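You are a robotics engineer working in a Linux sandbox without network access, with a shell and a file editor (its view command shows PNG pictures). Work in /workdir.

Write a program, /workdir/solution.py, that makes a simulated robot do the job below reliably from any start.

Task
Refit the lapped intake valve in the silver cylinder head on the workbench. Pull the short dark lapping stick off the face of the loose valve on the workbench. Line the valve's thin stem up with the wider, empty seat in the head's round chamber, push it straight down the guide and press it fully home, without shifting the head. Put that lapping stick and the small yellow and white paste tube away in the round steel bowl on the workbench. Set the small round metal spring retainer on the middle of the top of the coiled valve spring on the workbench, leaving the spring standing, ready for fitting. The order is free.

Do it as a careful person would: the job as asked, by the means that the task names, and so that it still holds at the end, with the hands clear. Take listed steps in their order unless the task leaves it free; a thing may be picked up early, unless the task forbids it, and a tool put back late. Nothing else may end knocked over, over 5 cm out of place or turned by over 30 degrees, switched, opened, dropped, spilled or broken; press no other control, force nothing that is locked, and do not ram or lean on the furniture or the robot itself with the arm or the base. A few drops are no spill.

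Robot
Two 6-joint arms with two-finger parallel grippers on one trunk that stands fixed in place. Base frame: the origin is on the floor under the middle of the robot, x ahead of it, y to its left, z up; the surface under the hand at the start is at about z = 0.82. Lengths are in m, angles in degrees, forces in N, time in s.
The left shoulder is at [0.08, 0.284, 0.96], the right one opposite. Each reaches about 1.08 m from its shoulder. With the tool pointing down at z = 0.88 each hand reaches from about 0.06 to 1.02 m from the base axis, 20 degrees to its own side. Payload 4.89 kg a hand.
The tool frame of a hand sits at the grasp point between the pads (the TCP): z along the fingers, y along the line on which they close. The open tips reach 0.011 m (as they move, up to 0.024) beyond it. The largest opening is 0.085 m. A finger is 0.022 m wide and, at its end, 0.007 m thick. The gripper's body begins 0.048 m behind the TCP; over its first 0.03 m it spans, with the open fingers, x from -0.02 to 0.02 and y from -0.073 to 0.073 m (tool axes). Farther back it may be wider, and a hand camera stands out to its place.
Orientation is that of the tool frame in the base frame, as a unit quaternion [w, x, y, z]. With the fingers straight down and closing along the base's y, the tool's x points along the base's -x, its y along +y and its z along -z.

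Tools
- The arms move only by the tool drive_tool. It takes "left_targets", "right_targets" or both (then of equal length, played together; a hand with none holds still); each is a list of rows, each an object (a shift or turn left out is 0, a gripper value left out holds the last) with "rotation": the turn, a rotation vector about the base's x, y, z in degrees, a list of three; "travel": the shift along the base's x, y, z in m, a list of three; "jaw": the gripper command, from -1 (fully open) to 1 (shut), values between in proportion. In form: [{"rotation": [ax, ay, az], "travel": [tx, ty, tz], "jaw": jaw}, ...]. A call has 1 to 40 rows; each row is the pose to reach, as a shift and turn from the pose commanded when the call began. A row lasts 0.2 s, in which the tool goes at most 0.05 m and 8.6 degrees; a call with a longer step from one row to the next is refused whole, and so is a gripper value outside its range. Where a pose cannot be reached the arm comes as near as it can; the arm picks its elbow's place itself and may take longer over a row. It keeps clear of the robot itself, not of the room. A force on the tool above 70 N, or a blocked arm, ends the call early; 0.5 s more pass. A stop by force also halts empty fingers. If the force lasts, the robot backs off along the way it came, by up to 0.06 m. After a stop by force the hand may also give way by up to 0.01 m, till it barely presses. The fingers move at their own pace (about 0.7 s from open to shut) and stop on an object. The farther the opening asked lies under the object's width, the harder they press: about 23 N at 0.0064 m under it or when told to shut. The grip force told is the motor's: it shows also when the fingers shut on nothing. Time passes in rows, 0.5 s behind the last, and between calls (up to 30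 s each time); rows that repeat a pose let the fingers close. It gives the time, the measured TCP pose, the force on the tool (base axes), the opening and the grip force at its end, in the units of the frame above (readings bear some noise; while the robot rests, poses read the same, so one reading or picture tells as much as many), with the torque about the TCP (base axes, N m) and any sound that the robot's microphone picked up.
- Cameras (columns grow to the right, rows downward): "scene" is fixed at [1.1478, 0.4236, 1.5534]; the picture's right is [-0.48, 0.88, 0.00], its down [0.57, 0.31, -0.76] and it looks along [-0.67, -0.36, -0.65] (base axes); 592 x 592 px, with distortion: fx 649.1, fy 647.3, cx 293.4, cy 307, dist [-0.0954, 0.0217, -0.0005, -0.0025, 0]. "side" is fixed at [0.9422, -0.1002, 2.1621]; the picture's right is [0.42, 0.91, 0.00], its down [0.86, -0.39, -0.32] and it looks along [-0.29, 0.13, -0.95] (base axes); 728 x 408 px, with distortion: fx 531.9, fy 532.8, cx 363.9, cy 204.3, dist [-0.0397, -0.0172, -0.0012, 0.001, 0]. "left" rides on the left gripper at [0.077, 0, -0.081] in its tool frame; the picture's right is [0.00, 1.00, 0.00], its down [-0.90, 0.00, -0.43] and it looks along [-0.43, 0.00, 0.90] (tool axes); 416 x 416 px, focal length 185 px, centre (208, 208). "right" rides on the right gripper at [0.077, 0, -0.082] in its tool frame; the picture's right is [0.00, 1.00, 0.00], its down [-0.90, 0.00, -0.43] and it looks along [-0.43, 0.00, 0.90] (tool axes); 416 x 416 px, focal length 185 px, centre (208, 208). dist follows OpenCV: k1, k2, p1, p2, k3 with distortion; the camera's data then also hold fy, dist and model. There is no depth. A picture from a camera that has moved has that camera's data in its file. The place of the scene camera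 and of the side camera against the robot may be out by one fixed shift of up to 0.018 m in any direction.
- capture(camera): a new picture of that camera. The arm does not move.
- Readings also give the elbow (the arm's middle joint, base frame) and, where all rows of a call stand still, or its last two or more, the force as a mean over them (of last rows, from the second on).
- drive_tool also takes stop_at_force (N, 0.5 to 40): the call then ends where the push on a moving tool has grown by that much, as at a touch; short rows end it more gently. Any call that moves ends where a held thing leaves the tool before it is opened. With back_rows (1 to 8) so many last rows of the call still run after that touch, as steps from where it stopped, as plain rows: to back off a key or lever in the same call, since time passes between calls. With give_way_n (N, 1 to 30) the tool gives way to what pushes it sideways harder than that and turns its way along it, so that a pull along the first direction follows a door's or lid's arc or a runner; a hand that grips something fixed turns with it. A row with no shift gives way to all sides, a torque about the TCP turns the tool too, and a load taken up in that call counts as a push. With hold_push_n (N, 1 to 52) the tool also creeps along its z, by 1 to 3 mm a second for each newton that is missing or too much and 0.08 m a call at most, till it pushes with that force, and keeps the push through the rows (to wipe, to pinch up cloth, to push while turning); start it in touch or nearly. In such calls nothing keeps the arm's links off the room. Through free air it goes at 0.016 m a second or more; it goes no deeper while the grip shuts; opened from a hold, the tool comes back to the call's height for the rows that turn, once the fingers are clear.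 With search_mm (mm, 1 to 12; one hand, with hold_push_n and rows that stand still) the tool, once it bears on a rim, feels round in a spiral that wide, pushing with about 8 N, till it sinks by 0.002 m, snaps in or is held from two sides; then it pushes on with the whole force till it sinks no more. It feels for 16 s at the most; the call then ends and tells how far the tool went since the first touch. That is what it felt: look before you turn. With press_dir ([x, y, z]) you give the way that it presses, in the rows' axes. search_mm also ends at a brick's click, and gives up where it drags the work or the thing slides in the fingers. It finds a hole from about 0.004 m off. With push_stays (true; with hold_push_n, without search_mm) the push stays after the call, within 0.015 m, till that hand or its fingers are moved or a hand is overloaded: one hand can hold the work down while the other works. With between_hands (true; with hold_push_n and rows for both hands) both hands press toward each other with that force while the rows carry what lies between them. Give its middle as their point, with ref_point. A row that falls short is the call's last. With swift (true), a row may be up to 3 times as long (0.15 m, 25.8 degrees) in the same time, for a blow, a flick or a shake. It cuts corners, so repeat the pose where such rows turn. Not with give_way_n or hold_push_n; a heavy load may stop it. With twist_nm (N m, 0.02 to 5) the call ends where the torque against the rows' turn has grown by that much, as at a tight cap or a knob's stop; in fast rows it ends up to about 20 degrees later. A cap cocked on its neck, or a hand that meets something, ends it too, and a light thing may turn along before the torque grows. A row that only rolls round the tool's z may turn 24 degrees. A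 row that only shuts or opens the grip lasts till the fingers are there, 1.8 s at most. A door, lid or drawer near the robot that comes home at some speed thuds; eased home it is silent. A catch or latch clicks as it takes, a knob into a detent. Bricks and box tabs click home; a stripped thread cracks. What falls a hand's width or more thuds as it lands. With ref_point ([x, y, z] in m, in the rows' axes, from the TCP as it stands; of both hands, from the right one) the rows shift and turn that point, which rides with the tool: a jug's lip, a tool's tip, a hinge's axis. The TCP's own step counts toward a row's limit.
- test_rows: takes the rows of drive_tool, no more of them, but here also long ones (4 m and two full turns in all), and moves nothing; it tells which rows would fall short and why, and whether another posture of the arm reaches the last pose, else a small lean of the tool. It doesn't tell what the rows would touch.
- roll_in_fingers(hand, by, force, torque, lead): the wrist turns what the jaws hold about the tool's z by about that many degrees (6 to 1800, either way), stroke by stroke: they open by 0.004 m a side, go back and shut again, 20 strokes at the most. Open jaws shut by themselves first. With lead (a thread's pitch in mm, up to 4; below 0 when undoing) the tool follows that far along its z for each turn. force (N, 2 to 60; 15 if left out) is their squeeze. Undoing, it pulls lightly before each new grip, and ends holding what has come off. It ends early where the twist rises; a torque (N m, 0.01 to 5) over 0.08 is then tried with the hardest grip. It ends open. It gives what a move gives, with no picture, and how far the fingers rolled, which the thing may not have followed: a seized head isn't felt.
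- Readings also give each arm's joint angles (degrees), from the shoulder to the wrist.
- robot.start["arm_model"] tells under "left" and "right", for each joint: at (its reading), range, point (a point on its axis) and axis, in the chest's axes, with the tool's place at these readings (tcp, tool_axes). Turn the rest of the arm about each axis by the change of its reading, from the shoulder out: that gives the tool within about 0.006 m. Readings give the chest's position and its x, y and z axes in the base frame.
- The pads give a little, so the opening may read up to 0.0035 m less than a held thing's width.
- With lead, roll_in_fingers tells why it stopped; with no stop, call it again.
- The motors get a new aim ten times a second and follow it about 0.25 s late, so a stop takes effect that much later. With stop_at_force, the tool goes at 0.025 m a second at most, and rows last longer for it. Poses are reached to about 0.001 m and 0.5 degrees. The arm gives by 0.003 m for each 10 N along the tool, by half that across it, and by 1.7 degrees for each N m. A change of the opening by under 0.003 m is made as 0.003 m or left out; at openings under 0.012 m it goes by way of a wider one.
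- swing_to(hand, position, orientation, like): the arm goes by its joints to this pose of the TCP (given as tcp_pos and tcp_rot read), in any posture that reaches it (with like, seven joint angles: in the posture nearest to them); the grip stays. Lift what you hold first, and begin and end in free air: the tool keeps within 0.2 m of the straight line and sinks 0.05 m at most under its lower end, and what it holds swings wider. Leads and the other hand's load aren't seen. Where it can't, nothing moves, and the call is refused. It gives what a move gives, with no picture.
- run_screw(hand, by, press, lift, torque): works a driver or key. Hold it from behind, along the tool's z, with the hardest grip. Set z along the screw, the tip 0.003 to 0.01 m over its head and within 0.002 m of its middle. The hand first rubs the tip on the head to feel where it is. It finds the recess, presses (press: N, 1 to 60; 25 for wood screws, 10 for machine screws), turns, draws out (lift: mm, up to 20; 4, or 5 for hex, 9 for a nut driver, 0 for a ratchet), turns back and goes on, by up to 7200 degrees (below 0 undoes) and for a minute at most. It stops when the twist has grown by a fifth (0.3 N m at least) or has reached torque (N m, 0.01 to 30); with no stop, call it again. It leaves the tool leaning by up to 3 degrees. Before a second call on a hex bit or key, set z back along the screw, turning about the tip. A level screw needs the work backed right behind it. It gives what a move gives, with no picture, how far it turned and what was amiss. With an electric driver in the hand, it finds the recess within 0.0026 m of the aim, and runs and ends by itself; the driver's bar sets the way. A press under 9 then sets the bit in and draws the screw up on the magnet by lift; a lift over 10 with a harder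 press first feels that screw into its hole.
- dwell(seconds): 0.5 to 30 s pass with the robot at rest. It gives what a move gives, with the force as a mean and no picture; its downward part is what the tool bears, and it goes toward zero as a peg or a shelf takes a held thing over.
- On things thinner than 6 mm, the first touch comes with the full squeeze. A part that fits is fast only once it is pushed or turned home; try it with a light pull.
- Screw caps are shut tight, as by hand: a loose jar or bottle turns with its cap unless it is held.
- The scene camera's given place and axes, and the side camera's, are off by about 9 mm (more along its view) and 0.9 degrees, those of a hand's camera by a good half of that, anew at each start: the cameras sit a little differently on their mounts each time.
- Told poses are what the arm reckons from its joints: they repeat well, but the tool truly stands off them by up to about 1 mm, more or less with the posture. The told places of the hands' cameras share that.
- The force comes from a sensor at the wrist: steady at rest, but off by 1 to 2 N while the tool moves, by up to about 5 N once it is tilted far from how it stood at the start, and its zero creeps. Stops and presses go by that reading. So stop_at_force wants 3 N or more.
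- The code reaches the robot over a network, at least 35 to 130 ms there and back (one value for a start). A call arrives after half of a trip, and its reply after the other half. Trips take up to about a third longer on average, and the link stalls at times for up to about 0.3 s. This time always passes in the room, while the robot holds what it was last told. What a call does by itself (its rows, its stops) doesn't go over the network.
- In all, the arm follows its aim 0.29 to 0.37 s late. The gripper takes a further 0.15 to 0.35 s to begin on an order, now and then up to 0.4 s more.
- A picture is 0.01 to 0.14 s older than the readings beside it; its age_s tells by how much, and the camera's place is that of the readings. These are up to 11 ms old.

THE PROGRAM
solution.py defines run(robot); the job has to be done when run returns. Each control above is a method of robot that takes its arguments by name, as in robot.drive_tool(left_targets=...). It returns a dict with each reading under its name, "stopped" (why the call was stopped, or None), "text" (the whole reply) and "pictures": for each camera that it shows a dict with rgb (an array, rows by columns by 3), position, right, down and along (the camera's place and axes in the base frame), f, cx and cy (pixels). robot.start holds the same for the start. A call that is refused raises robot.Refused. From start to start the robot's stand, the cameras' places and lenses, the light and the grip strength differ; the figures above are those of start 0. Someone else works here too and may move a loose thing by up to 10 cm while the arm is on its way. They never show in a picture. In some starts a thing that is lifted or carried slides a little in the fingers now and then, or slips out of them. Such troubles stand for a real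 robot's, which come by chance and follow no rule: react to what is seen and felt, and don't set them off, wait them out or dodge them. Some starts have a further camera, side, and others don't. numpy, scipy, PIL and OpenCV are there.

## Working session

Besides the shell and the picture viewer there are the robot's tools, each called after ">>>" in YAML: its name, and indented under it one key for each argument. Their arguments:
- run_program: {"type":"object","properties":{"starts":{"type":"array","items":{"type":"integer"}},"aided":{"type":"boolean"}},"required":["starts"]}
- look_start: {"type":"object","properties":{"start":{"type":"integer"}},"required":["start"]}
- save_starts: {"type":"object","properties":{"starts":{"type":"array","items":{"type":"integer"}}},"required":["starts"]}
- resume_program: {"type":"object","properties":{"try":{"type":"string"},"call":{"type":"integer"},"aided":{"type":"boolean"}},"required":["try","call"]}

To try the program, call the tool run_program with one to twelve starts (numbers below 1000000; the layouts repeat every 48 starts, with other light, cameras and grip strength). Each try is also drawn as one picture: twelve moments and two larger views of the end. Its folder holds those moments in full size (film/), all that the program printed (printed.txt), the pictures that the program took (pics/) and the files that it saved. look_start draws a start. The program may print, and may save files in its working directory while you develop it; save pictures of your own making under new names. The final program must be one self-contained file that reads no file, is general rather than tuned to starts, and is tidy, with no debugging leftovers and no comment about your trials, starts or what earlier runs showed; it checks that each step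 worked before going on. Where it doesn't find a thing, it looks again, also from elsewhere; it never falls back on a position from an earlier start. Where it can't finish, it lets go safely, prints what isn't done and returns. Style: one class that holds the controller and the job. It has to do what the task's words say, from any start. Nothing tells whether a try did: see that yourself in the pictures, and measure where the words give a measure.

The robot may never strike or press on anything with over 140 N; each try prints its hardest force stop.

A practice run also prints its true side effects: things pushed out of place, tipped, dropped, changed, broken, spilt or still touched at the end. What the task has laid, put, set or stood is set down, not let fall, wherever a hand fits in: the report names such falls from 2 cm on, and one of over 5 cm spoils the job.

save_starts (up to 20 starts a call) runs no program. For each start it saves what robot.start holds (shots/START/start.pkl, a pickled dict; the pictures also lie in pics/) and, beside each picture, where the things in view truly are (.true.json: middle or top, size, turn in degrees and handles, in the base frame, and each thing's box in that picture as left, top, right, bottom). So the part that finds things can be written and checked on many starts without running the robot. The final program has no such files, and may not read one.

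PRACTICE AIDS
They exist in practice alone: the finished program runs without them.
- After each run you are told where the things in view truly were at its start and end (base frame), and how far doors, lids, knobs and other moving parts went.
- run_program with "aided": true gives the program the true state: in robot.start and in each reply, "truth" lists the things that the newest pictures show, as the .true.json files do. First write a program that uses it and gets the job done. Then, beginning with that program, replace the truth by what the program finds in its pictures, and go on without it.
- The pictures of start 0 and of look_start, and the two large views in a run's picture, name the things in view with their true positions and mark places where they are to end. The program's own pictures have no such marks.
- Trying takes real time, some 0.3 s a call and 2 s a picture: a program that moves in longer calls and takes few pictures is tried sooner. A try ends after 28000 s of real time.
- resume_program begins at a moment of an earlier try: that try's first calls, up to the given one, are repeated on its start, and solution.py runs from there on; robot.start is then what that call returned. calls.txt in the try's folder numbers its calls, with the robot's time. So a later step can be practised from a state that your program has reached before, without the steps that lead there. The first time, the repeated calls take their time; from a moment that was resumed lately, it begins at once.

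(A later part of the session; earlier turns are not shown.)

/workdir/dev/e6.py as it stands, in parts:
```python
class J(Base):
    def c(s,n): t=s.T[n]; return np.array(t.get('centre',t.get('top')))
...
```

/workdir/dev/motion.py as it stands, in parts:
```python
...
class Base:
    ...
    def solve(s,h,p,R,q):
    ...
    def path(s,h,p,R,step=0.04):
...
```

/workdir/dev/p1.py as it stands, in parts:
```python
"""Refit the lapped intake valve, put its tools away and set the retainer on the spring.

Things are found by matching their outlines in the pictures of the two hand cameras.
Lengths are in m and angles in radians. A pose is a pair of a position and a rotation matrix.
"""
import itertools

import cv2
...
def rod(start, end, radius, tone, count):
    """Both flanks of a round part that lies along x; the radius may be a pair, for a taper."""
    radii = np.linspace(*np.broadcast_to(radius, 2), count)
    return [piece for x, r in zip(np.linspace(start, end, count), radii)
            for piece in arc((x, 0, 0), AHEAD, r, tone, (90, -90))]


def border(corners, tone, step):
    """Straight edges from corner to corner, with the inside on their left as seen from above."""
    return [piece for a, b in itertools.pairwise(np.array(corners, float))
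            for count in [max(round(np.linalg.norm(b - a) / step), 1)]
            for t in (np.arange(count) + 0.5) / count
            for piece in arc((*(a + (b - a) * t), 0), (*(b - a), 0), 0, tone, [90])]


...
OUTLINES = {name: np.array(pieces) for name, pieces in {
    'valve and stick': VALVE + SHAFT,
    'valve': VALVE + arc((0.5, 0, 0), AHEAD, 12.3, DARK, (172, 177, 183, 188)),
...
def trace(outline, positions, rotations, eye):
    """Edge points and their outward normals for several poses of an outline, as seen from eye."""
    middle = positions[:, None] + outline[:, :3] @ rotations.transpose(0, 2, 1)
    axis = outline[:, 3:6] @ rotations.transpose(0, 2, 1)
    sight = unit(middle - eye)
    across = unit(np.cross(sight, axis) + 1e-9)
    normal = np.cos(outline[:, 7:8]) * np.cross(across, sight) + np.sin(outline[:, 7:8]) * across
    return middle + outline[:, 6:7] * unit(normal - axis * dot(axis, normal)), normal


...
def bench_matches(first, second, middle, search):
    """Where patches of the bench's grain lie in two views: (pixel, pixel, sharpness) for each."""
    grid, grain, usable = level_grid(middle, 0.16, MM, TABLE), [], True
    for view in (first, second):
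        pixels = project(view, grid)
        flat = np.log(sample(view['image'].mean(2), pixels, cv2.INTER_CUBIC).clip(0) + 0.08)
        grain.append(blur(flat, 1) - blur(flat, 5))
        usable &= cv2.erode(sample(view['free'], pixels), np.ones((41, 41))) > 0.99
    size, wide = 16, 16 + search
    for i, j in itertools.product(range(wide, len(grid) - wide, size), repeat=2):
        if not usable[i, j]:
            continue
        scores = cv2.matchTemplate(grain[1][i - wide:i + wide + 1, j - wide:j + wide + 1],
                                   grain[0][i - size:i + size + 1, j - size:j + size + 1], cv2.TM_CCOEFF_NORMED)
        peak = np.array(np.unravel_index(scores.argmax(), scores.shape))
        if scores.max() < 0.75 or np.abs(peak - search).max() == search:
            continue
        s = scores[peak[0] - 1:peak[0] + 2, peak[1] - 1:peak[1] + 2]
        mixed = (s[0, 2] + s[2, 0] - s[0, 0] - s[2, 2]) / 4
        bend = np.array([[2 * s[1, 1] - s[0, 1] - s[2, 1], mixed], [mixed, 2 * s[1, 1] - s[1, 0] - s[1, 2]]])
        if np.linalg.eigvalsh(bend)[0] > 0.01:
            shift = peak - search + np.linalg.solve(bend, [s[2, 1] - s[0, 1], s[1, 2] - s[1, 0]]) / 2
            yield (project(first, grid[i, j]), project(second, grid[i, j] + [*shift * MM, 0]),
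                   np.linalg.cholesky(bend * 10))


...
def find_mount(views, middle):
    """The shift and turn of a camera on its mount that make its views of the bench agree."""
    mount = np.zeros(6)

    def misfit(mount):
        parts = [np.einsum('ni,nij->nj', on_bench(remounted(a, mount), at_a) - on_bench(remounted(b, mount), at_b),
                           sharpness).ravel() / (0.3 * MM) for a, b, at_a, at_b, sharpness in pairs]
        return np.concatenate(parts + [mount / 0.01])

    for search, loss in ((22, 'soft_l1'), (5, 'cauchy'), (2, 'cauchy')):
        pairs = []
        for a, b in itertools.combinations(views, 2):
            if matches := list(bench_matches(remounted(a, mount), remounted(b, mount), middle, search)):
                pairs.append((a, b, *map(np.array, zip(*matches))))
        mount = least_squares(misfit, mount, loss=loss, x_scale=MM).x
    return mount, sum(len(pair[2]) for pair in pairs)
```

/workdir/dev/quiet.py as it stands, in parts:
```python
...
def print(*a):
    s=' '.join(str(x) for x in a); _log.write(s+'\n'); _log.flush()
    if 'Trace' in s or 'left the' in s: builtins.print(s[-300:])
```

View /workdir/pics/a.png

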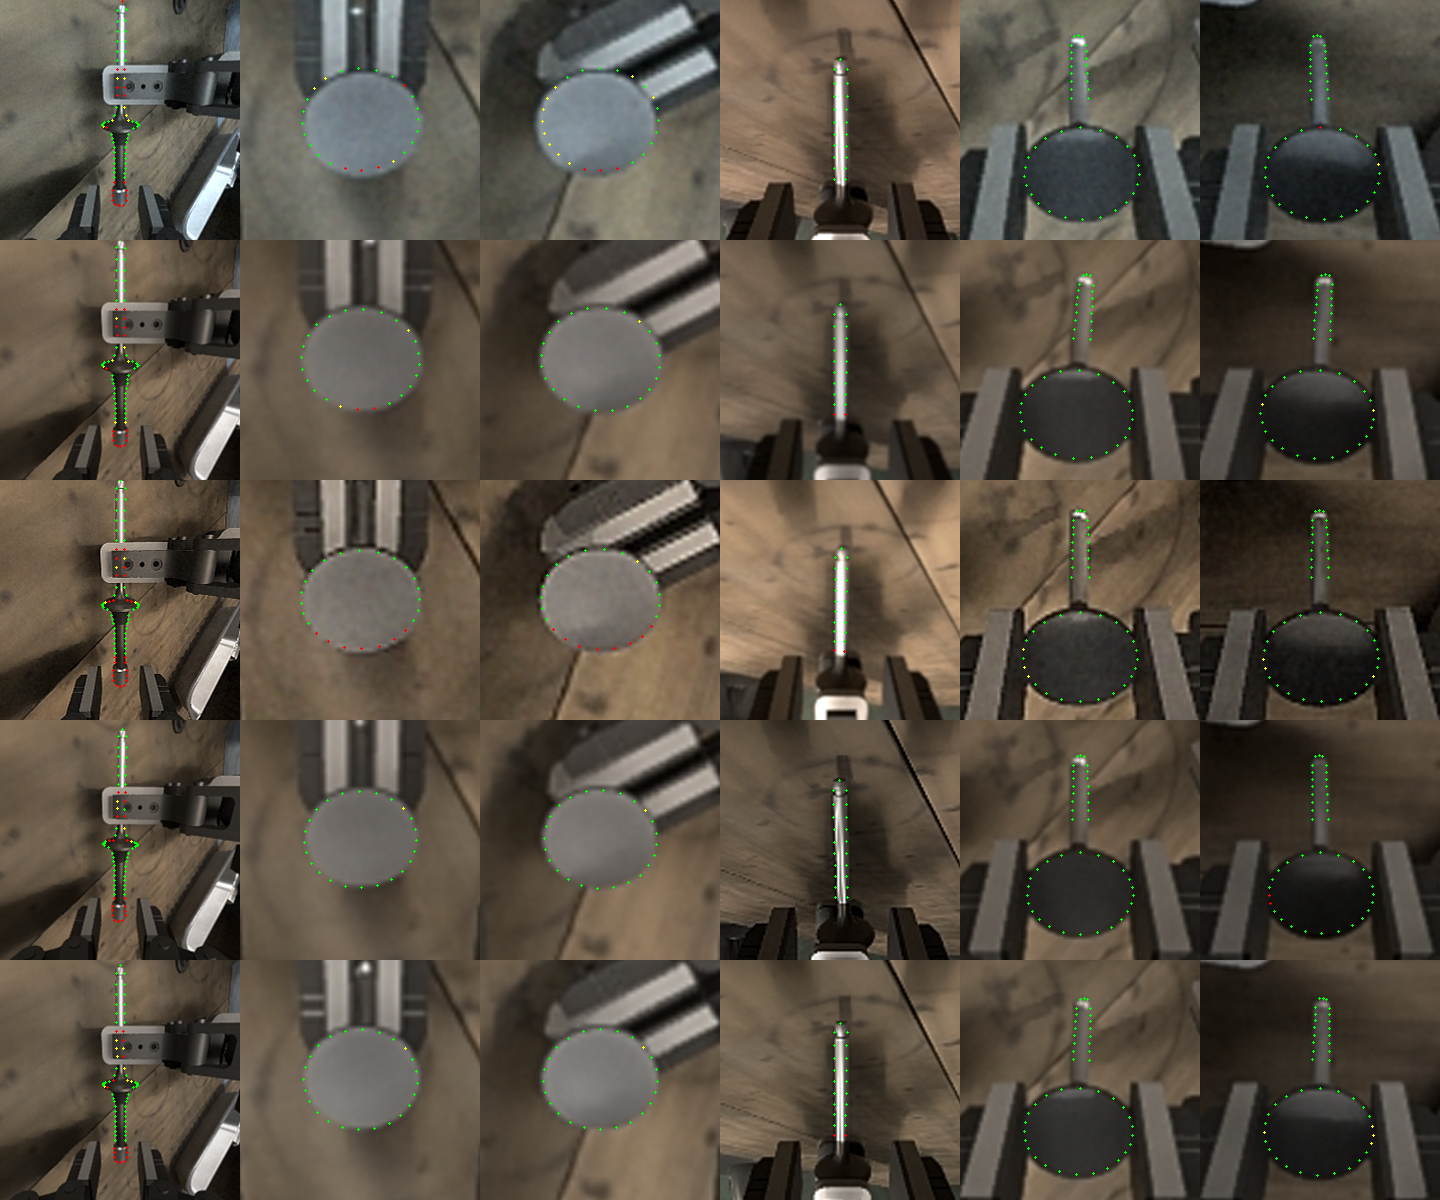

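```bash
cd /workdir && cat > dev/main.py <<'E'
"""Refit the lapped intake valve, put its tools away and set the retainer on the spring.

Things are found by matching their outlines in the pictures of the two hand cameras. The left hand
holds the valve by its stem while the right pulls the stick off. The right hand then takes the
valve by its rim, has the stem's place measured by the left camera, and pushes it down the guide.
Lengths are in m unless they are said to be in mm. A pose is a 4 x 4 matrix.
"""
import itertools

import cv2
import numpy as np
from scipy.optimize import least_squares
from scipy.spatial.transform import Rotation

MM, DEG = 0.001, np.pi / 180
X, Y, Z = np.eye(3)
TABLE = 0.82
SIDES = {'left': 1, 'right': -1}
DOWNWARD = np.diag([-1.0, 1.0, -1.0])
FULL_OPENING = 0.085
CAMERA_OFFSET = 0.077


# ---------------------------------------------------------------- geometry

def unit(v):
    return v / (np.linalg.norm(v, axis=-1, keepdims=True) + 1e-12)


def dot(a, b):
    return (a * b).sum(-1, keepdims=True)


def turn(vector):
    return Rotation.from_rotvec(vector).as_matrix()


def turn_between(start, end):
    return Rotation.from_matrix(end[:3, :3] @ start[:3, :3].T).as_rotvec()


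def pose_of(position, rotation=np.eye(3)):
    return np.block([[rotation, np.reshape(position, (3, 1))], [np.zeros(3), 1]])


def pose_along(position, x, z):
    """The pose with this x axis and with its z axis as near to z as can be."""
    x = unit(x)
    z = unit(z - x * (z @ x))
    return pose_of(position, np.array([x, np.cross(z, x), z]).T)


def upright(position, yaw=0.0, lean=(0, 0, 0)):
    """A tool pose with the fingers down, turned about the vertical and then leant."""
    return pose_of(position, turn(lean) @ turn(Z * yaw) @ DOWNWARD)


def yaw_and_lean(pose):
    axis = np.cross(-Z, pose[:3, 2])
    lean = unit(axis) * np.arctan2(np.linalg.norm(axis), -pose[2, 2])
    level = turn(-lean) @ pose[:3, :3] @ DOWNWARD
    return np.arctan2(level[1, 0], level[0, 0]), lean


def shift(x=0.0, y=0.0, z=0.0):
    return pose_of((x, y, z))


def spin(axis, degrees):
    return pose_of((0, 0, 0), turn(axis * degrees * DEG))


def at(pose):
    return pose[:3, 3]


def moved(pose, points):
    return np.asarray(points) @ pose[:3, :3].T + at(pose)


def apart(a, b):
    """The distance between two poses as seen from above."""
    return np.linalg.norm(a[:2, 3] - b[:2, 3])


def finger_reach(opening):
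    """How far the finger tips stand out beyond the TCP."""
    return np.sqrt(0.057 ** 2 - (opening / 2 - 0.005) ** 2) - 0.033


def hand_points(opening):
    """Points on the outside of a hand, in its tool frame: fingers, links, body, wrist and camera."""
    half, tips = opening / 2, finger_reach(opening)
    slices = [(0, 0.011, half + 0.007, tips), (0, 0.011, half + 0.013, -0.005), (0, 0.018, half + 0.034, -0.03),
              (0, 0.02, 0.055 + half / 2, -0.05), (0, 0.038, 0.05, -0.085), (0, 0.045, 0.045, -0.14),
              (0, 0.06, 0.06, -0.22), (CAMERA_OFFSET, 0.024, 0.022, -0.07), (CAMERA_OFFSET, 0.024, 0.022, -0.11)]
    return np.array([(x + i * dx, j * dy, z) for x, dx, dy, z in slices
                     for i in (-1, 1) for j in (-1, -0.5, 0, 0.5, 1)])


# ---------------------------------------------------------------- the parts
# An outline is a table of edge pieces, written in mm. Each lies on a circle (middle, axis, radius),
# at the place where the edge's outward normal makes a given angle with the axis in the picture.
# Its last three numbers tell whether the inside is lighter, greyer and yellower than the outside.

DARK, LIGHT, STEEL, GREY, YELLOW = (-1, 0, 0), (1, 0, 0), (0.3, 0.7, 0), (0, 1, 0), (0, 0, 1)


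def arc(middle, axis, radius, tone, angles):
    return [[*np.multiply(middle, MM), *unit(np.array(axis, float)), radius * MM, angle * DEG, *tone]
            for angle in angles]


def ring(middle, radius, tone, count, axis=Z):
    return arc(middle, axis, radius, tone, np.arange(count) * 360 / count)


def rod(start, end, radius, tone, count):
    """Both flanks of a round part that lies along x; the radius may be a pair, for a taper."""
    radii = np.linspace(*np.broadcast_to(radius, 2), count)
    return [piece for x, r in zip(np.linspace(start, end, count), radii)
            for piece in arc((x, 0, 0), X, r, tone, (90, -90))]


def border(corners, tone, step):
    """Straight edges from corner to corner, with the inside on their left as seen from above."""
    pieces = []
    for a, b in itertools.pairwise(np.array(corners, float)):
        count = round(np.linalg.norm(b - a) / step)
        for t in (np.arange(count) + 0.5) / count:
            pieces += arc((*(a + (b - a) * t), 0), (*(b - a), 0), 0, tone, [90])
    return pieces


# The valve's frame has its origin in the face and x along the stem; the stick shares it.
# The head's frame has its origin in the deck, above the guide of the empty seat.
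STEM = rod(20, 65, 2.3, STEEL, 10) + 2 * arc((68, 0, 0), X, 2, STEEL, [0])
STEM_END = rod(41, 65, 2.3, GREY, 7) + 2 * arc((68, 0, 0), X, 2.2, GREY, (-30, 0, 30))
FACE = ring((0, 0, 0), 12.5, GREY, 24, X)
VALVE = STEM + rod(7, 12, (4, 2.8), DARK, 2) + arc(
    (0.5, 0, 0), X, 12.3, DARK, [side * a for a in (8, 15, 30, 60, 90, 120, 150, 165) for side in (1, -1)])
SHAFT = (rod(-7, -13, (6, 4.8), DARK, 3) + rod(-17, -47, 4.1, DARK, 8) + rod(-55, -65, 5.6, GREY, 3)
         + arc((-67, 0, 0), X, 5, GREY, (150, 180, 210)))
CUP = arc((-1, 0, 0), X, 8.8, DARK, (-90, -45, -15, -5, 5, 15, 45, 90))
TUBE = (border([(21, 11), (-28.5, 19), (-28.5, -19), (21, -11)], LIGHT, 5)
        + border([(0, 14), (-19, 17), (-19, -17), (0, -14), (0, 14)], YELLOW, 5)
        + rod(28, 33, 7.3, LIGHT, 2) + arc((35, 0, 0), X, 7.3, LIGHT, (-20, 0, 20)))
DECK = (ring((3.2, -13.6, 0), 27, DARK, 24)
        + border([(-48.1, -60), (-48.1, 29), (-63.5, 29), (-63.5, -60), (-48.1, -60)], DARK, 8)
        + [piece for x, y in ((-31.9, -40.6), (-29.9, 19.4), (32.1, -40.6), (29.1, 19.4))
           for piece in ring((x, y, 0), 4.4, DARK, 12)])
SPRING_TOP = ring((0, 0, 0), 7.2, DARK, 20) + ring((0, 0, 0), 10.4, (0.4, -0.2, 0), 20)
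SPRING_SIDE = ([piece for z in range(-33, -3, 4) for piece in arc((0, 0, z), Z, 10.4, DARK, (90, -90))]
               + arc((0, 0, -35), Z, 10.4, DARK, (120, 150, 180, 210, 240)) + ring((0, 0, 0), 7.2, DARK, 12))
RETAINERS = [ring((0, 0, 0), 10.7, tone, 20) + ring((0, 0, 4), 2.6, DARK, 10) for tone in (LIGHT, GREY, DARK)]

OUTLINES = {
    'head': [DECK], 'bowl': [ring((0, 0, -3), 74, GREY, 60)], 'tube': [TUBE], 'spring': [SPRING_TOP, SPRING_SIDE],
    'retainer': RETAINERS, 'valve and stick': [VALVE + SHAFT], 'stick': [SHAFT + CUP],
    'valve': [VALVE + arc((0.5, 0, 0), X, 12.3, DARK, (172, 177, 183, 188))],
}
# How each lies at rest: the height of its origin in mm, and the slope of its x axis (None if round).
RESTS = {'head': (90, 0), 'bowl': (60, None), 'tube': (10, 0), 'spring': (36, None), 'retainer': (2, None),
         'valve and stick': (12.4, 5), 'stick': (9, 3), 'valve': (12.3, -9)}
# The height of the TCP above the bench for a close look, in mm.
LOOK_HEIGHTS = {'head': 190, 'bowl': 160, 'tube': 110, 'spring': 90, 'retainer': 85,
                'valve and stick': 135, 'stick': 105, 'valve': 105}
# How each is taken, in mm: where along x, how far above that the TCP is, the opening before,
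# and the least and the greatest width of a good grip.
GRASPS = {'tube': (6, 16, 52, 17, 42), 'retainer': (0, 25.5, 32, 9, 22), 'stick': (-34, 17, 24, 6, 13),
          'valve and stick': (28, 14, 24, 3, 7), 'valve': (28, 14, 22, 3, 7)}
TIP = np.array([0.068, 0, 0])
GUIDE_DEPTH, SEAT_DEPTH = 0.033, 0.009
LIKELY, SURE = 0.42, 0.58


def trace(outline, positions, rotations, eye):
    """Edge points and their outward normals for several poses of an outline, as seen from eye."""
    middle = positions[:, None] + outline[:, :3] @ rotations.transpose(0, 2, 1)
    axis = outline[:, 3:6] @ rotations.transpose(0, 2, 1)
    sight = unit(middle - eye)
    across = unit(np.cross(sight, axis) + 1e-9)
    normal = np.cos(outline[:, 7:8]) * np.cross(across, sight) + np.sin(outline[:, 7:8]) * across
    return middle + outline[:, 6:7] * unit(normal - axis * dot(axis, normal)), normal


def middle_of(name, pose):
    points = np.array(OUTLINES[name][0])[:, :3]
    return moved(pose, (points.min(0) + points.max(0)) / 2 * (name != 'head'))


# ---------------------------------------------------------------- pictures
# A view is a picture with its camera's pose. Its colours are scaled so that the bench is white.
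# 'free' marks the pixels that the hand does not hide.

def blur(image, sigma):
    return cv2.GaussianBlur(image, (0, 0), sigma)


def sample(image, pixels, mode=cv2.INTER_LINEAR):
    return cv2.remap(image, pixels.astype(np.float32), None, mode)


def project(view, points):
    local = (points - at(view['pose'])) @ view['pose'][:3, :3]
    return local[..., :2] / np.maximum(local[..., 2:], MM) * view['f'] + view['centre']


def level_grid(middle, half, step, z):
    offsets = np.arange(-half, half + step / 2, step)
    x, y = np.meshgrid(middle[0] + offsets, middle[1] + offsets, indexing='ij')
    return np.dstack([x, y, np.full_like(x, z)])


def tones(image):
    """Lightness, greyness and yellowness."""
    light = image.mean(2)
    red, green, blue = (image / (light[..., None] + 0.15)).transpose(2, 0, 1)
    return light, blue - red, green - blue


def edge_maps(image, sigma):
    """The slopes of the three tones, evened out so that any clear edge gives about 1."""
    light, grey, yellow = tones(blur(image, sigma))
    maps = []
    for tone, faint in ((light, 0.1 * (blur(light, 4 * sigma) + 0.2)), (grey, 0.05), (yellow, 0.08)):
        slope = np.dstack([cv2.Sobel(tone, -1, 1, 0), cv2.Sobel(tone, -1, 0, 1)]) * (sigma / 3)
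        maps.append(slope / np.sqrt(2 * blur((slope ** 2).sum(2), 2.5 * sigma) + faint ** 2)[..., None])
    return maps


def make_view(picture, opening, wood):
    axes = Rotation.from_matrix(np.array([picture[key] for key in ('right', 'down', 'along')]).T).as_matrix()
    image = (picture['rgb'] / wood).astype(np.float32)
    rows, columns = np.indices(image.shape[:2])
    aside = np.maximum(np.abs(columns - picture['cx']) - opening * 750 - 25, 0)
    return {'pose': pose_of(picture['position'], axes), 'f': picture['f'], 'image': image,
            'centre': np.array([picture['cx'], picture['cy']]) - 0.5,
            'free': (rows < picture['cy'] + 22 + aside / 2).astype(np.float32),
            'edges': edge_maps(cv2.resize(image, None, fx=2, fy=2, interpolation=cv2.INTER_CUBIC), 1.4)}


def remounted(view, mount):
    return dict(view, pose=view['pose'] @ pose_of(mount[:3], turn(mount[3:])))


def between_fingers(view):
    return dict(view, free=np.ones_like(view['free']))


def match(view, outline, positions, rotations):
    """How well the picture bears out an outline in each of several poses: about 1 at best."""
    points, normals = trace(outline, positions, rotations, at(view['pose']))
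    pixels = project(view, points)
    inward = unit(pixels - project(view, points + normals * 1e-4))
    support = sum(dot(sample(slopes, 2 * pixels + 0.5), inward)[..., 0] * weights
                  for slopes, weights in zip(view['edges'], outline[:, 8:].T) if weights.any())
    return (support * sample(view['free'], pixels)).sum(1) / np.abs(outline[:, 8:]).sum()


def fit(sights, pose, spread):
    """The pose near the given one that best explains pairs of a view and an outline, and its score.

    The spread tells how far the pose may be off: along its own axes in mm, about them in degrees.
    """
    sights = [(view, np.array(outline)) for view, outline in sights]
    random = np.random.default_rng(0)
    scale = np.multiply(spread, [MM] * 3 + [DEG] * 3)
    best, width = np.zeros(6), np.eye(6)
    for count in [1500] + [200] * 14:
        tries = best + random.normal(size=(count, 6)) @ width * (scale > 0)
        tries[0] = best
        positions = moved(pose, (tries * scale)[:, :3])
        rotations = pose[:3, :3] @ turn((tries * scale)[:, 3:])
        scores = np.mean([match(view, outline, positions, rotations) for view, outline in sights], 0)
        order = np.argsort(0.003 * (tries ** 2).sum(1) - scores)[:16]
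        best, rest = tries[order[0]], tries[order] - tries[order[0]]
        width = np.linalg.cholesky(0.8 * rest.T @ rest / len(rest) + 0.15 * width.T @ width).T
    return pose_of(positions[order[0]], rotations[order[0]]), scores[order[0]]


def scan(view, outline, z, middle, half, turns):
    """The few likeliest level poses of an outline at height z, within a square about middle."""
    outline = np.array(outline)
    step = max(1.2 * MM, (view['pose'][2, 3] - z) / view['f'])
    edge = int(np.max(np.linalg.norm(outline[:, :2], axis=1) + outline[:, 6]) / step) + 2
    grid = level_grid(middle, half + edge * step, step, z)
    pixels = project(view, grid)
    free = cv2.erode(sample(view['free'], pixels), np.ones((7, 7)))
    planes = [slopes[..., k] * free for slopes in edge_maps(sample(view['image'], pixels, cv2.INTER_CUBIC), 1.0)
              for k in (1, 0)]
    size = len(grid) - 2 * edge
    angles = np.arange(turns) * 360 * DEG / turns
    scores = np.zeros((turns, size, size), np.float32)
    shapes = trace(outline, np.zeros((turns, 3)), turn(angles[:, None] * Z), 100 * Z)
    for score, points, normals in zip(scores, *shapes):
        weights = -(outline[:, 8:, None] * normals[:, None, :2]).reshape(-1, 6).astype(np.float32)
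        for piece, k in np.argwhere(np.abs(weights) > 0.1):
            i, j = np.round(points[piece, :2] / step).astype(int) + edge
            score += weights[piece, k] * planes[k][i:i + size, j:j + size]
    best = scores.max(0)
    peaks = np.argwhere((best == cv2.dilate(best, np.ones((13, 13)))) & (best > 0))
    return [pose_of(grid[i + edge, j + edge], turn(Z * angles[scores[:, i, j].argmax()]))
            for i, j in sorted(peaks, key=lambda cell: -best[tuple(cell)])[:4]]


def spot(view, name, middle, half, surface=TABLE):
    """Poses in which a thing may lie on a level surface, with their scores, the best first."""
    height, slope = RESTS[name]
    found = []
    for outline in OUTLINES[name]:
        for pose in scan(view, outline, surface + height * MM, middle, half, 1 if slope is None else 72):
            loose = 9 if outline is SPRING_SIDE else 3
            found.append(fit([(view, outline)], pose @ spin(Y, -(slope or 0)),
                             (loose, loose, 0, 0, 0, 0 if slope is None else 3)))
    return sorted(found, key=lambda sighting: -sighting[1])


def grain_matches(first, second, middle, search):
    """Where patches of the bench's grain lie in two views: (pixel, pixel, sharpness) for each."""
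    grid, grain, usable = level_grid(middle, 0.16, MM, TABLE), [], True
    for view in (first, second):
        pixels = project(view, grid)
        flat = np.log(sample(view['image'].mean(2), pixels, cv2.INTER_CUBIC).clip(0) + 0.08)
        grain.append(blur(flat, 1) - blur(flat, 5))
        usable &= cv2.erode(sample(view['free'], pixels), np.ones((41, 41))) > 0.99
    size, wide = 16, 16 + search
    for i, j in itertools.product(range(wide, len(grid) - wide, size), repeat=2):
        if not usable[i, j]:
            continue
        scores = cv2.matchTemplate(grain[1][i - wide:i + wide + 1, j - wide:j + wide + 1],
                                   grain[0][i - size:i + size + 1, j - size:j + size + 1], cv2.TM_CCOEFF_NORMED)
        peak = np.array(np.unravel_index(scores.argmax(), scores.shape))
        if scores.max() < 0.75 or np.abs(peak - search).max() == search:
            continue
        s = scores[peak[0] - 1:peak[0] + 2, peak[1] - 1:peak[1] + 2]
        mixed = (s[0, 2] + s[2, 0] - s[0, 0] - s[2, 2]) / 4
        bend = np.array([[2 * s[1, 1] - s[0, 1] - s[2, 1], mixed], [mixed, 2 * s[1, 1] - s[1, 0] - s[1, 2]]])
        if np.linalg.eigvalsh(bend)[0] > 0.01:
            offset = peak - search + np.linalg.solve(bend, [s[2, 1] - s[0, 1], s[1, 2] - s[1, 0]]) / 2
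            yield (project(first, grid[i, j]), project(second, grid[i, j] + [*offset * MM, 0]),
                   np.linalg.cholesky(bend * 10))


def on_bench(view, pixels):
    eye = at(view['pose'])
    rays = np.c_[(pixels - view['centre']) / view['f'], np.ones(len(pixels))] @ view['pose'][:3, :3].T
    return (eye + rays * (TABLE - eye[2]) / rays[:, 2:])[:, :2]


def find_mount(views, middle):
    """The shift and turn of a camera on its mount that make its views of the bench agree."""
    def misfit(mount):
        gaps = [np.einsum('ni,nij->nj', on_bench(remounted(a, mount), in_a) - on_bench(remounted(b, mount), in_b),
                          sharpness).ravel() / (0.3 * MM) for a, b, in_a, in_b, sharpness in pairs]
        return np.concatenate(gaps + [mount / 0.01])

    mount = np.zeros(6)
    for search, loss in ((24, 'soft_l1'), (5, 'cauchy'), (2, 'cauchy')):
        pairs = []
        for a, b in itertools.combinations(views, 2):
            if matches := list(grain_matches(remounted(a, mount), remounted(b, mount), middle, search)):
                pairs.append((a, b, *map(np.array, zip(*matches))))
        mount = least_squares(misfit, mount, loss=loss, x_scale=MM).x
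    return mount


E
cat > dev/h.py <<'E'
import sys,glob,time,pickle,os
exec(open('dev/main.py').read())
np.set_printoptions(precision=1,suppress=True,linewidth=200)
C=pickle.load(open('dev/cal.pkl','rb')); DS=sorted(glob.glob('runs/009*')+glob.glob('runs/010*')); _w={}
def load(d,n): return pickle.load(open(f'{d}/{n}.pkl','rb'))
def has(d,n): return os.path.exists(f'{d}/{n}.pkl')
def V(d,n):
    p=load(d,n); h=p['cam']; dd='runs/010_start9' if d.startswith('runs/011') else d
    if 'wood' in p: v=remounted(make_view(p,p['state'][h+'_width'],p['wood']),p['mount'])
    else:
        if (dd,h) not in _w: _w[dd,h]=np.median(np.concatenate([load(dd,f'cal_{h}_{i}')['rgb'][20:200,100:316].reshape(-1,3) for i in range(4)]),0)
        v=remounted(make_view(p,p['state'][h+'_width'],_w[dd,h]),C[dd,h][:6])
    v['p']=p; return v
def truth(v,name):
    T=v['p']['truth']; c=lambda n:np.array(T[n].get('centre',T[n].get('top')))
    if name in('valve and stick','valve','stick'):
        a=unit(c('intake valve')-c('lapping stick')); return pose_along(c('intake valve')-a*0.034,a,Z)
    if name=='tube': return pose_along(c('valve paste tube'),c('tube cap')-c('valve paste tube'),Z)
    if name=='head': return pose_of(c('cylinder head')+[0.009,0.011,0.045],turn(Z*15*DEG))
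    if name=='bowl': return pose_of(c('steel wash bowl')+Z*0.03)
    if name=='retainer': return pose_of(c('spring retainer')-Z*0.001)
    return pose_of(c('valve spring')+Z*0.018)
def tool(v,h):
    s=v['p']['state']; return pose_of(s[h+'_tcp_pos'],Rotation.from_quat(np.roll(s[h+'_tcp_rot'],-1)).as_matrix())
def draw(v,o,pose,half=60,sc=4):
    o=np.array(o); pts,nor=trace(o,at(pose)[None],pose[None,:3,:3],at(v['pose'])); uv=project(v,pts[0]); c=uv.mean(0)
    M=np.array([[sc,0,(half-c[0])*sc],[0,sc,(half-c[1])*sc]]); im=cv2.warpAffine(v['p']['rgb'][...,::-1],M,(int(2*half*sc),)*2,flags=cv2.INTER_CUBIC)
    for q,e in zip((uv-c+half)*sc,o):
        k=match(v,e[None],at(pose)[None],pose[None,:3,:3])[0]; cv2.circle(im,tuple(np.round(q).astype(int).tolist()),1,(0,255,0) if k>0.4 else (0,255,255) if k>0.1 else (0,0,255),-1)
    return im
def sheet(ims,cols):
    ims=list(ims)
    while len(ims)%cols: ims.append(ims[0]*0)
    cv2.imwrite('pics/a.png',np.vstack([np.hstack(ims[i:i+cols]) for i in range(0,len(ims),cols)]))
E
cat > dev/t5.py <<'E'
exec(open('dev/h.py').read())
def test(name,pic,ds=DS,half=0.14,free=False):
    out=[]; t=time.time()
    for d in ds:
        if not has(d,pic): continue
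        v=V(d,pic); T=truth(v,name); v=between_fingers(v) if free else v
        fs=spot(v,name,at(T)+[0.03,0.02,0],half)
        good=[f for f in fs if apart(f[0],T)<0.008]; bad=[f[1] for f in fs if apart(f[0],T)>=0.008]
        if good: out.append('%.2f/%.2f(%.1f,%.1f)'%(good[0][1],max(bad+[0]),*((at(good[0][0])-at(T))[:2]*1e3)))
        else: out.append('MISS/%.2f'%max(bad+[0]))
    print(name,pic,'%.1fs'%((time.time()-t)/len(out)),' '.join(out),flush=True)
if __name__=='__main__':
    for a in [('valve and stick','valve_top'),('valve','valve_top'),('stick','valve_top'),('valve','head_top'),('stick','cal_right_0'),('tube','bowl_s_after'),('head','head_top'),('bowl','bowl_t_after'),('bowl','bowl_t_over'),('retainer','cal_left_2'),('retainer','ret_top'),('retainer','spring_top0'),('spring','spring_top0'),('spring','cal_left_0'),('spring','ret_top')]: test(*a,ds=DS[2:])
    for a in [('valve and stick','valve_hover0'),('tube','tube_hover0'),('retainer','ret_hover0'),('spring','spring_hover')]: test(*a,ds=DS[2:],half=0.04,free=True)
E
python3 dev/t5.py
```

```text
valve and stick valve_top 0.8s 0.88/0.34(-0.6,0.2) 0.81/0.44(-0.7,0.7) 0.86/0.30(-0.8,0.8) 0.85/0.41(-1.6,0.7) 0.86/0.35(-1.5,1.1) 0.82/0.34(-0.0,1.3) 0.85/0.34(-1.2,0.7)
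valve valve_top 0.5s 0.65/0.43(0.1,-0.1) 0.61/0.38(-0.7,0.5) 0.65/0.41(0.5,0.1) 0.63/0.39(-0.7,0.2) 0.64/0.44(-0.8,0.9) 0.62/0.45(0.8,0.8) 0.63/0.45(-0.1,0.2)
stick valve_top 0.4s 0.76/0.52(-3.1,1.3) 0.75/0.51(-2.0,1.1) 0.78/0.53(-1.2,0.7) 0.74/0.51(-4.8,1.7) 0.75/0.54(-4.4,2.7) 0.75/0.55(-3.3,2.5) 0.76/0.54(-3.5,1.9)
valve head_top 0.6s MISS/0.52 MISS/0.51 MISS/0.49 MISS/0.49 MISS/0.47 MISS/0.49
stick cal_right_0 0.5s 0.54/0.47(-1.2,-5.9) 0.41/0.54(-4.4,-0.4) 0.48/0.54(-2.8,-6.8) MISS/0.53 0.42/0.59(-4.4,-0.5) 0.53/0.61(-2.0,-4.2) MISS/0.55 0.44/0.40(3.5,-7.1)
tube bowl_s_after 0.7s 0.50/0.33(1.8,0.0) 0.45/0.36(0.9,-1.0) 0.42/0.32(0.6,-0.2) 0.46/0.34(0.5,1.0) 0.39/0.33(0.9,-0.5) 0.43/0.32(1.8,-0.2)
head head_top 1.0s 1.16/0.37(-0.3,0.1) 1.11/0.40(-0.8,-0.6) 1.10/0.40(-1.1,0.1) 1.12/0.39(-0.8,0.5) 0.97/0.36(-0.3,-0.3) 1.11/0.39(-1.1,0.5)
bowl bowl_t_after 0.4s 0.56/0.23(0.7,-0.5) 0.66/0.19(0.5,-1.0) 0.67/0.18(0.8,0.0) 0.71/0.17(-0.1,-0.1) 0.77/0.18(0.2,0.6) 0.62/0.19(-0.1,-0.4) 0.70/0.19(-0.0,0.3)
bowl bowl_t_over 0.4s 0.44/0.18(2.6,-0.3) 0.49/0.15(1.7,-0.7) 0.49/0.16(1.2,0.0) 0.56/0.15(0.2,-0.2) 0.54/0.15(1.0,0.4) 0.44/0.14(1.6,-1.1) 0.52/0.18(1.4,0.4)
retainer cal_left_2 0.7s 0.77/0.37(1.0,-1.0) 0.86/0.38(0.2,0.0) 0.83/0.36(0.0,-0.5) 0.95/0.37(0.4,-0.7) 0.91/0.36(-0.3,-0.2) 0.83/0.45(-0.6,-0.3) 0.92/0.36(0.5,0.2) 0.88/0.36(0.1,-0.0)
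retainer ret_top 0.7s 1.04/0.30(0.6,-0.5) 1.15/0.28(-0.3,0.1) 1.13/0.30(-0.8,-0.1) 1.06/0.57(-1.1,0.2) 1.03/0.32(0.1,0.5) 1.04/0.31(-0.3,-0.2)
retainer spring_top0 0.6s MISS/0.34 MISS/0.32 MISS/0.32 MISS/0.30 MISS/0.31 MISS/0.30
spring spring_top0 0.5s 0.89/0.37(0.4,-0.3) 0.97/0.37(-0.5,0.0) 0.93/0.38(-0.9,-0.1) 0.94/0.42(-0.9,-0.1) 0.91/0.32(0.2,0.6) 0.91/0.39(-0.3,0.2)
spring cal_left_0 0.6s 0.88/0.33(1.3,-0.7) 0.84/0.29(1.2,-0.0) 0.88/0.34(-0.2,-0.5) 0.86/0.33(0.9,-0.7) 0.87/0.34(1.3,0.9) 0.93/0.35(-0.7,-0.5) 0.87/0.31(0.6,-0.2) 0.72/0.29(1.7,-0.1)
spring ret_top 0.5s MISS/0.22 MISS/0.22 MISS/0.21 0.32/0.69(5.8,-1.5) MISS/0.25 MISS/0.26
valve and stick valve_hover0 0.6s 0.70/0.38(0.2,0.1) 0.72/0.38(-0.3,0.6) 0.71/0.36(0.4,-0.0) 0.72/0.37(0.0,0.5) 0.62/0.36(-0.9,0.7) 0.67/0.38(0.1,0.4) 0.68/0.39(0.1,0.4)
tube tube_hover0 0.5s 0.56/0.34(-1.3,-0.5) 0.59/0.29(-4.8,-0.3) 0.57/0.29(-5.1,-0.9) 0.60/0.31(-4.5,-0.4) 0.61/0.28(-5.2,0.1) 0.62/0.31(-4.1,0.3) 0.61/0.31(-5.3,-0.8) 0.63/0.28(-4.4,0.0)
retainer ret_hover0 0.7s 0.83/0.40(0.5,-0.2) 0.73/0.42(1.5,-0.8) 0.83/0.40(-0.7,0.0) 0.81/0.39(-1.1,0.5) 0.74/0.35(-0.3,0.2) 0.79/0.37(-0.2,-0.1)
spring spring_hover 0.5s 0.79/0.35(0.5,-0.4) 0.85/0.42(-1.0,-0.2) 0.76/0.41(-0.9,-0.1) 0.57/0.53(-0.9,-0.3) 0.67/0.41(0.1,-0.0)
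```

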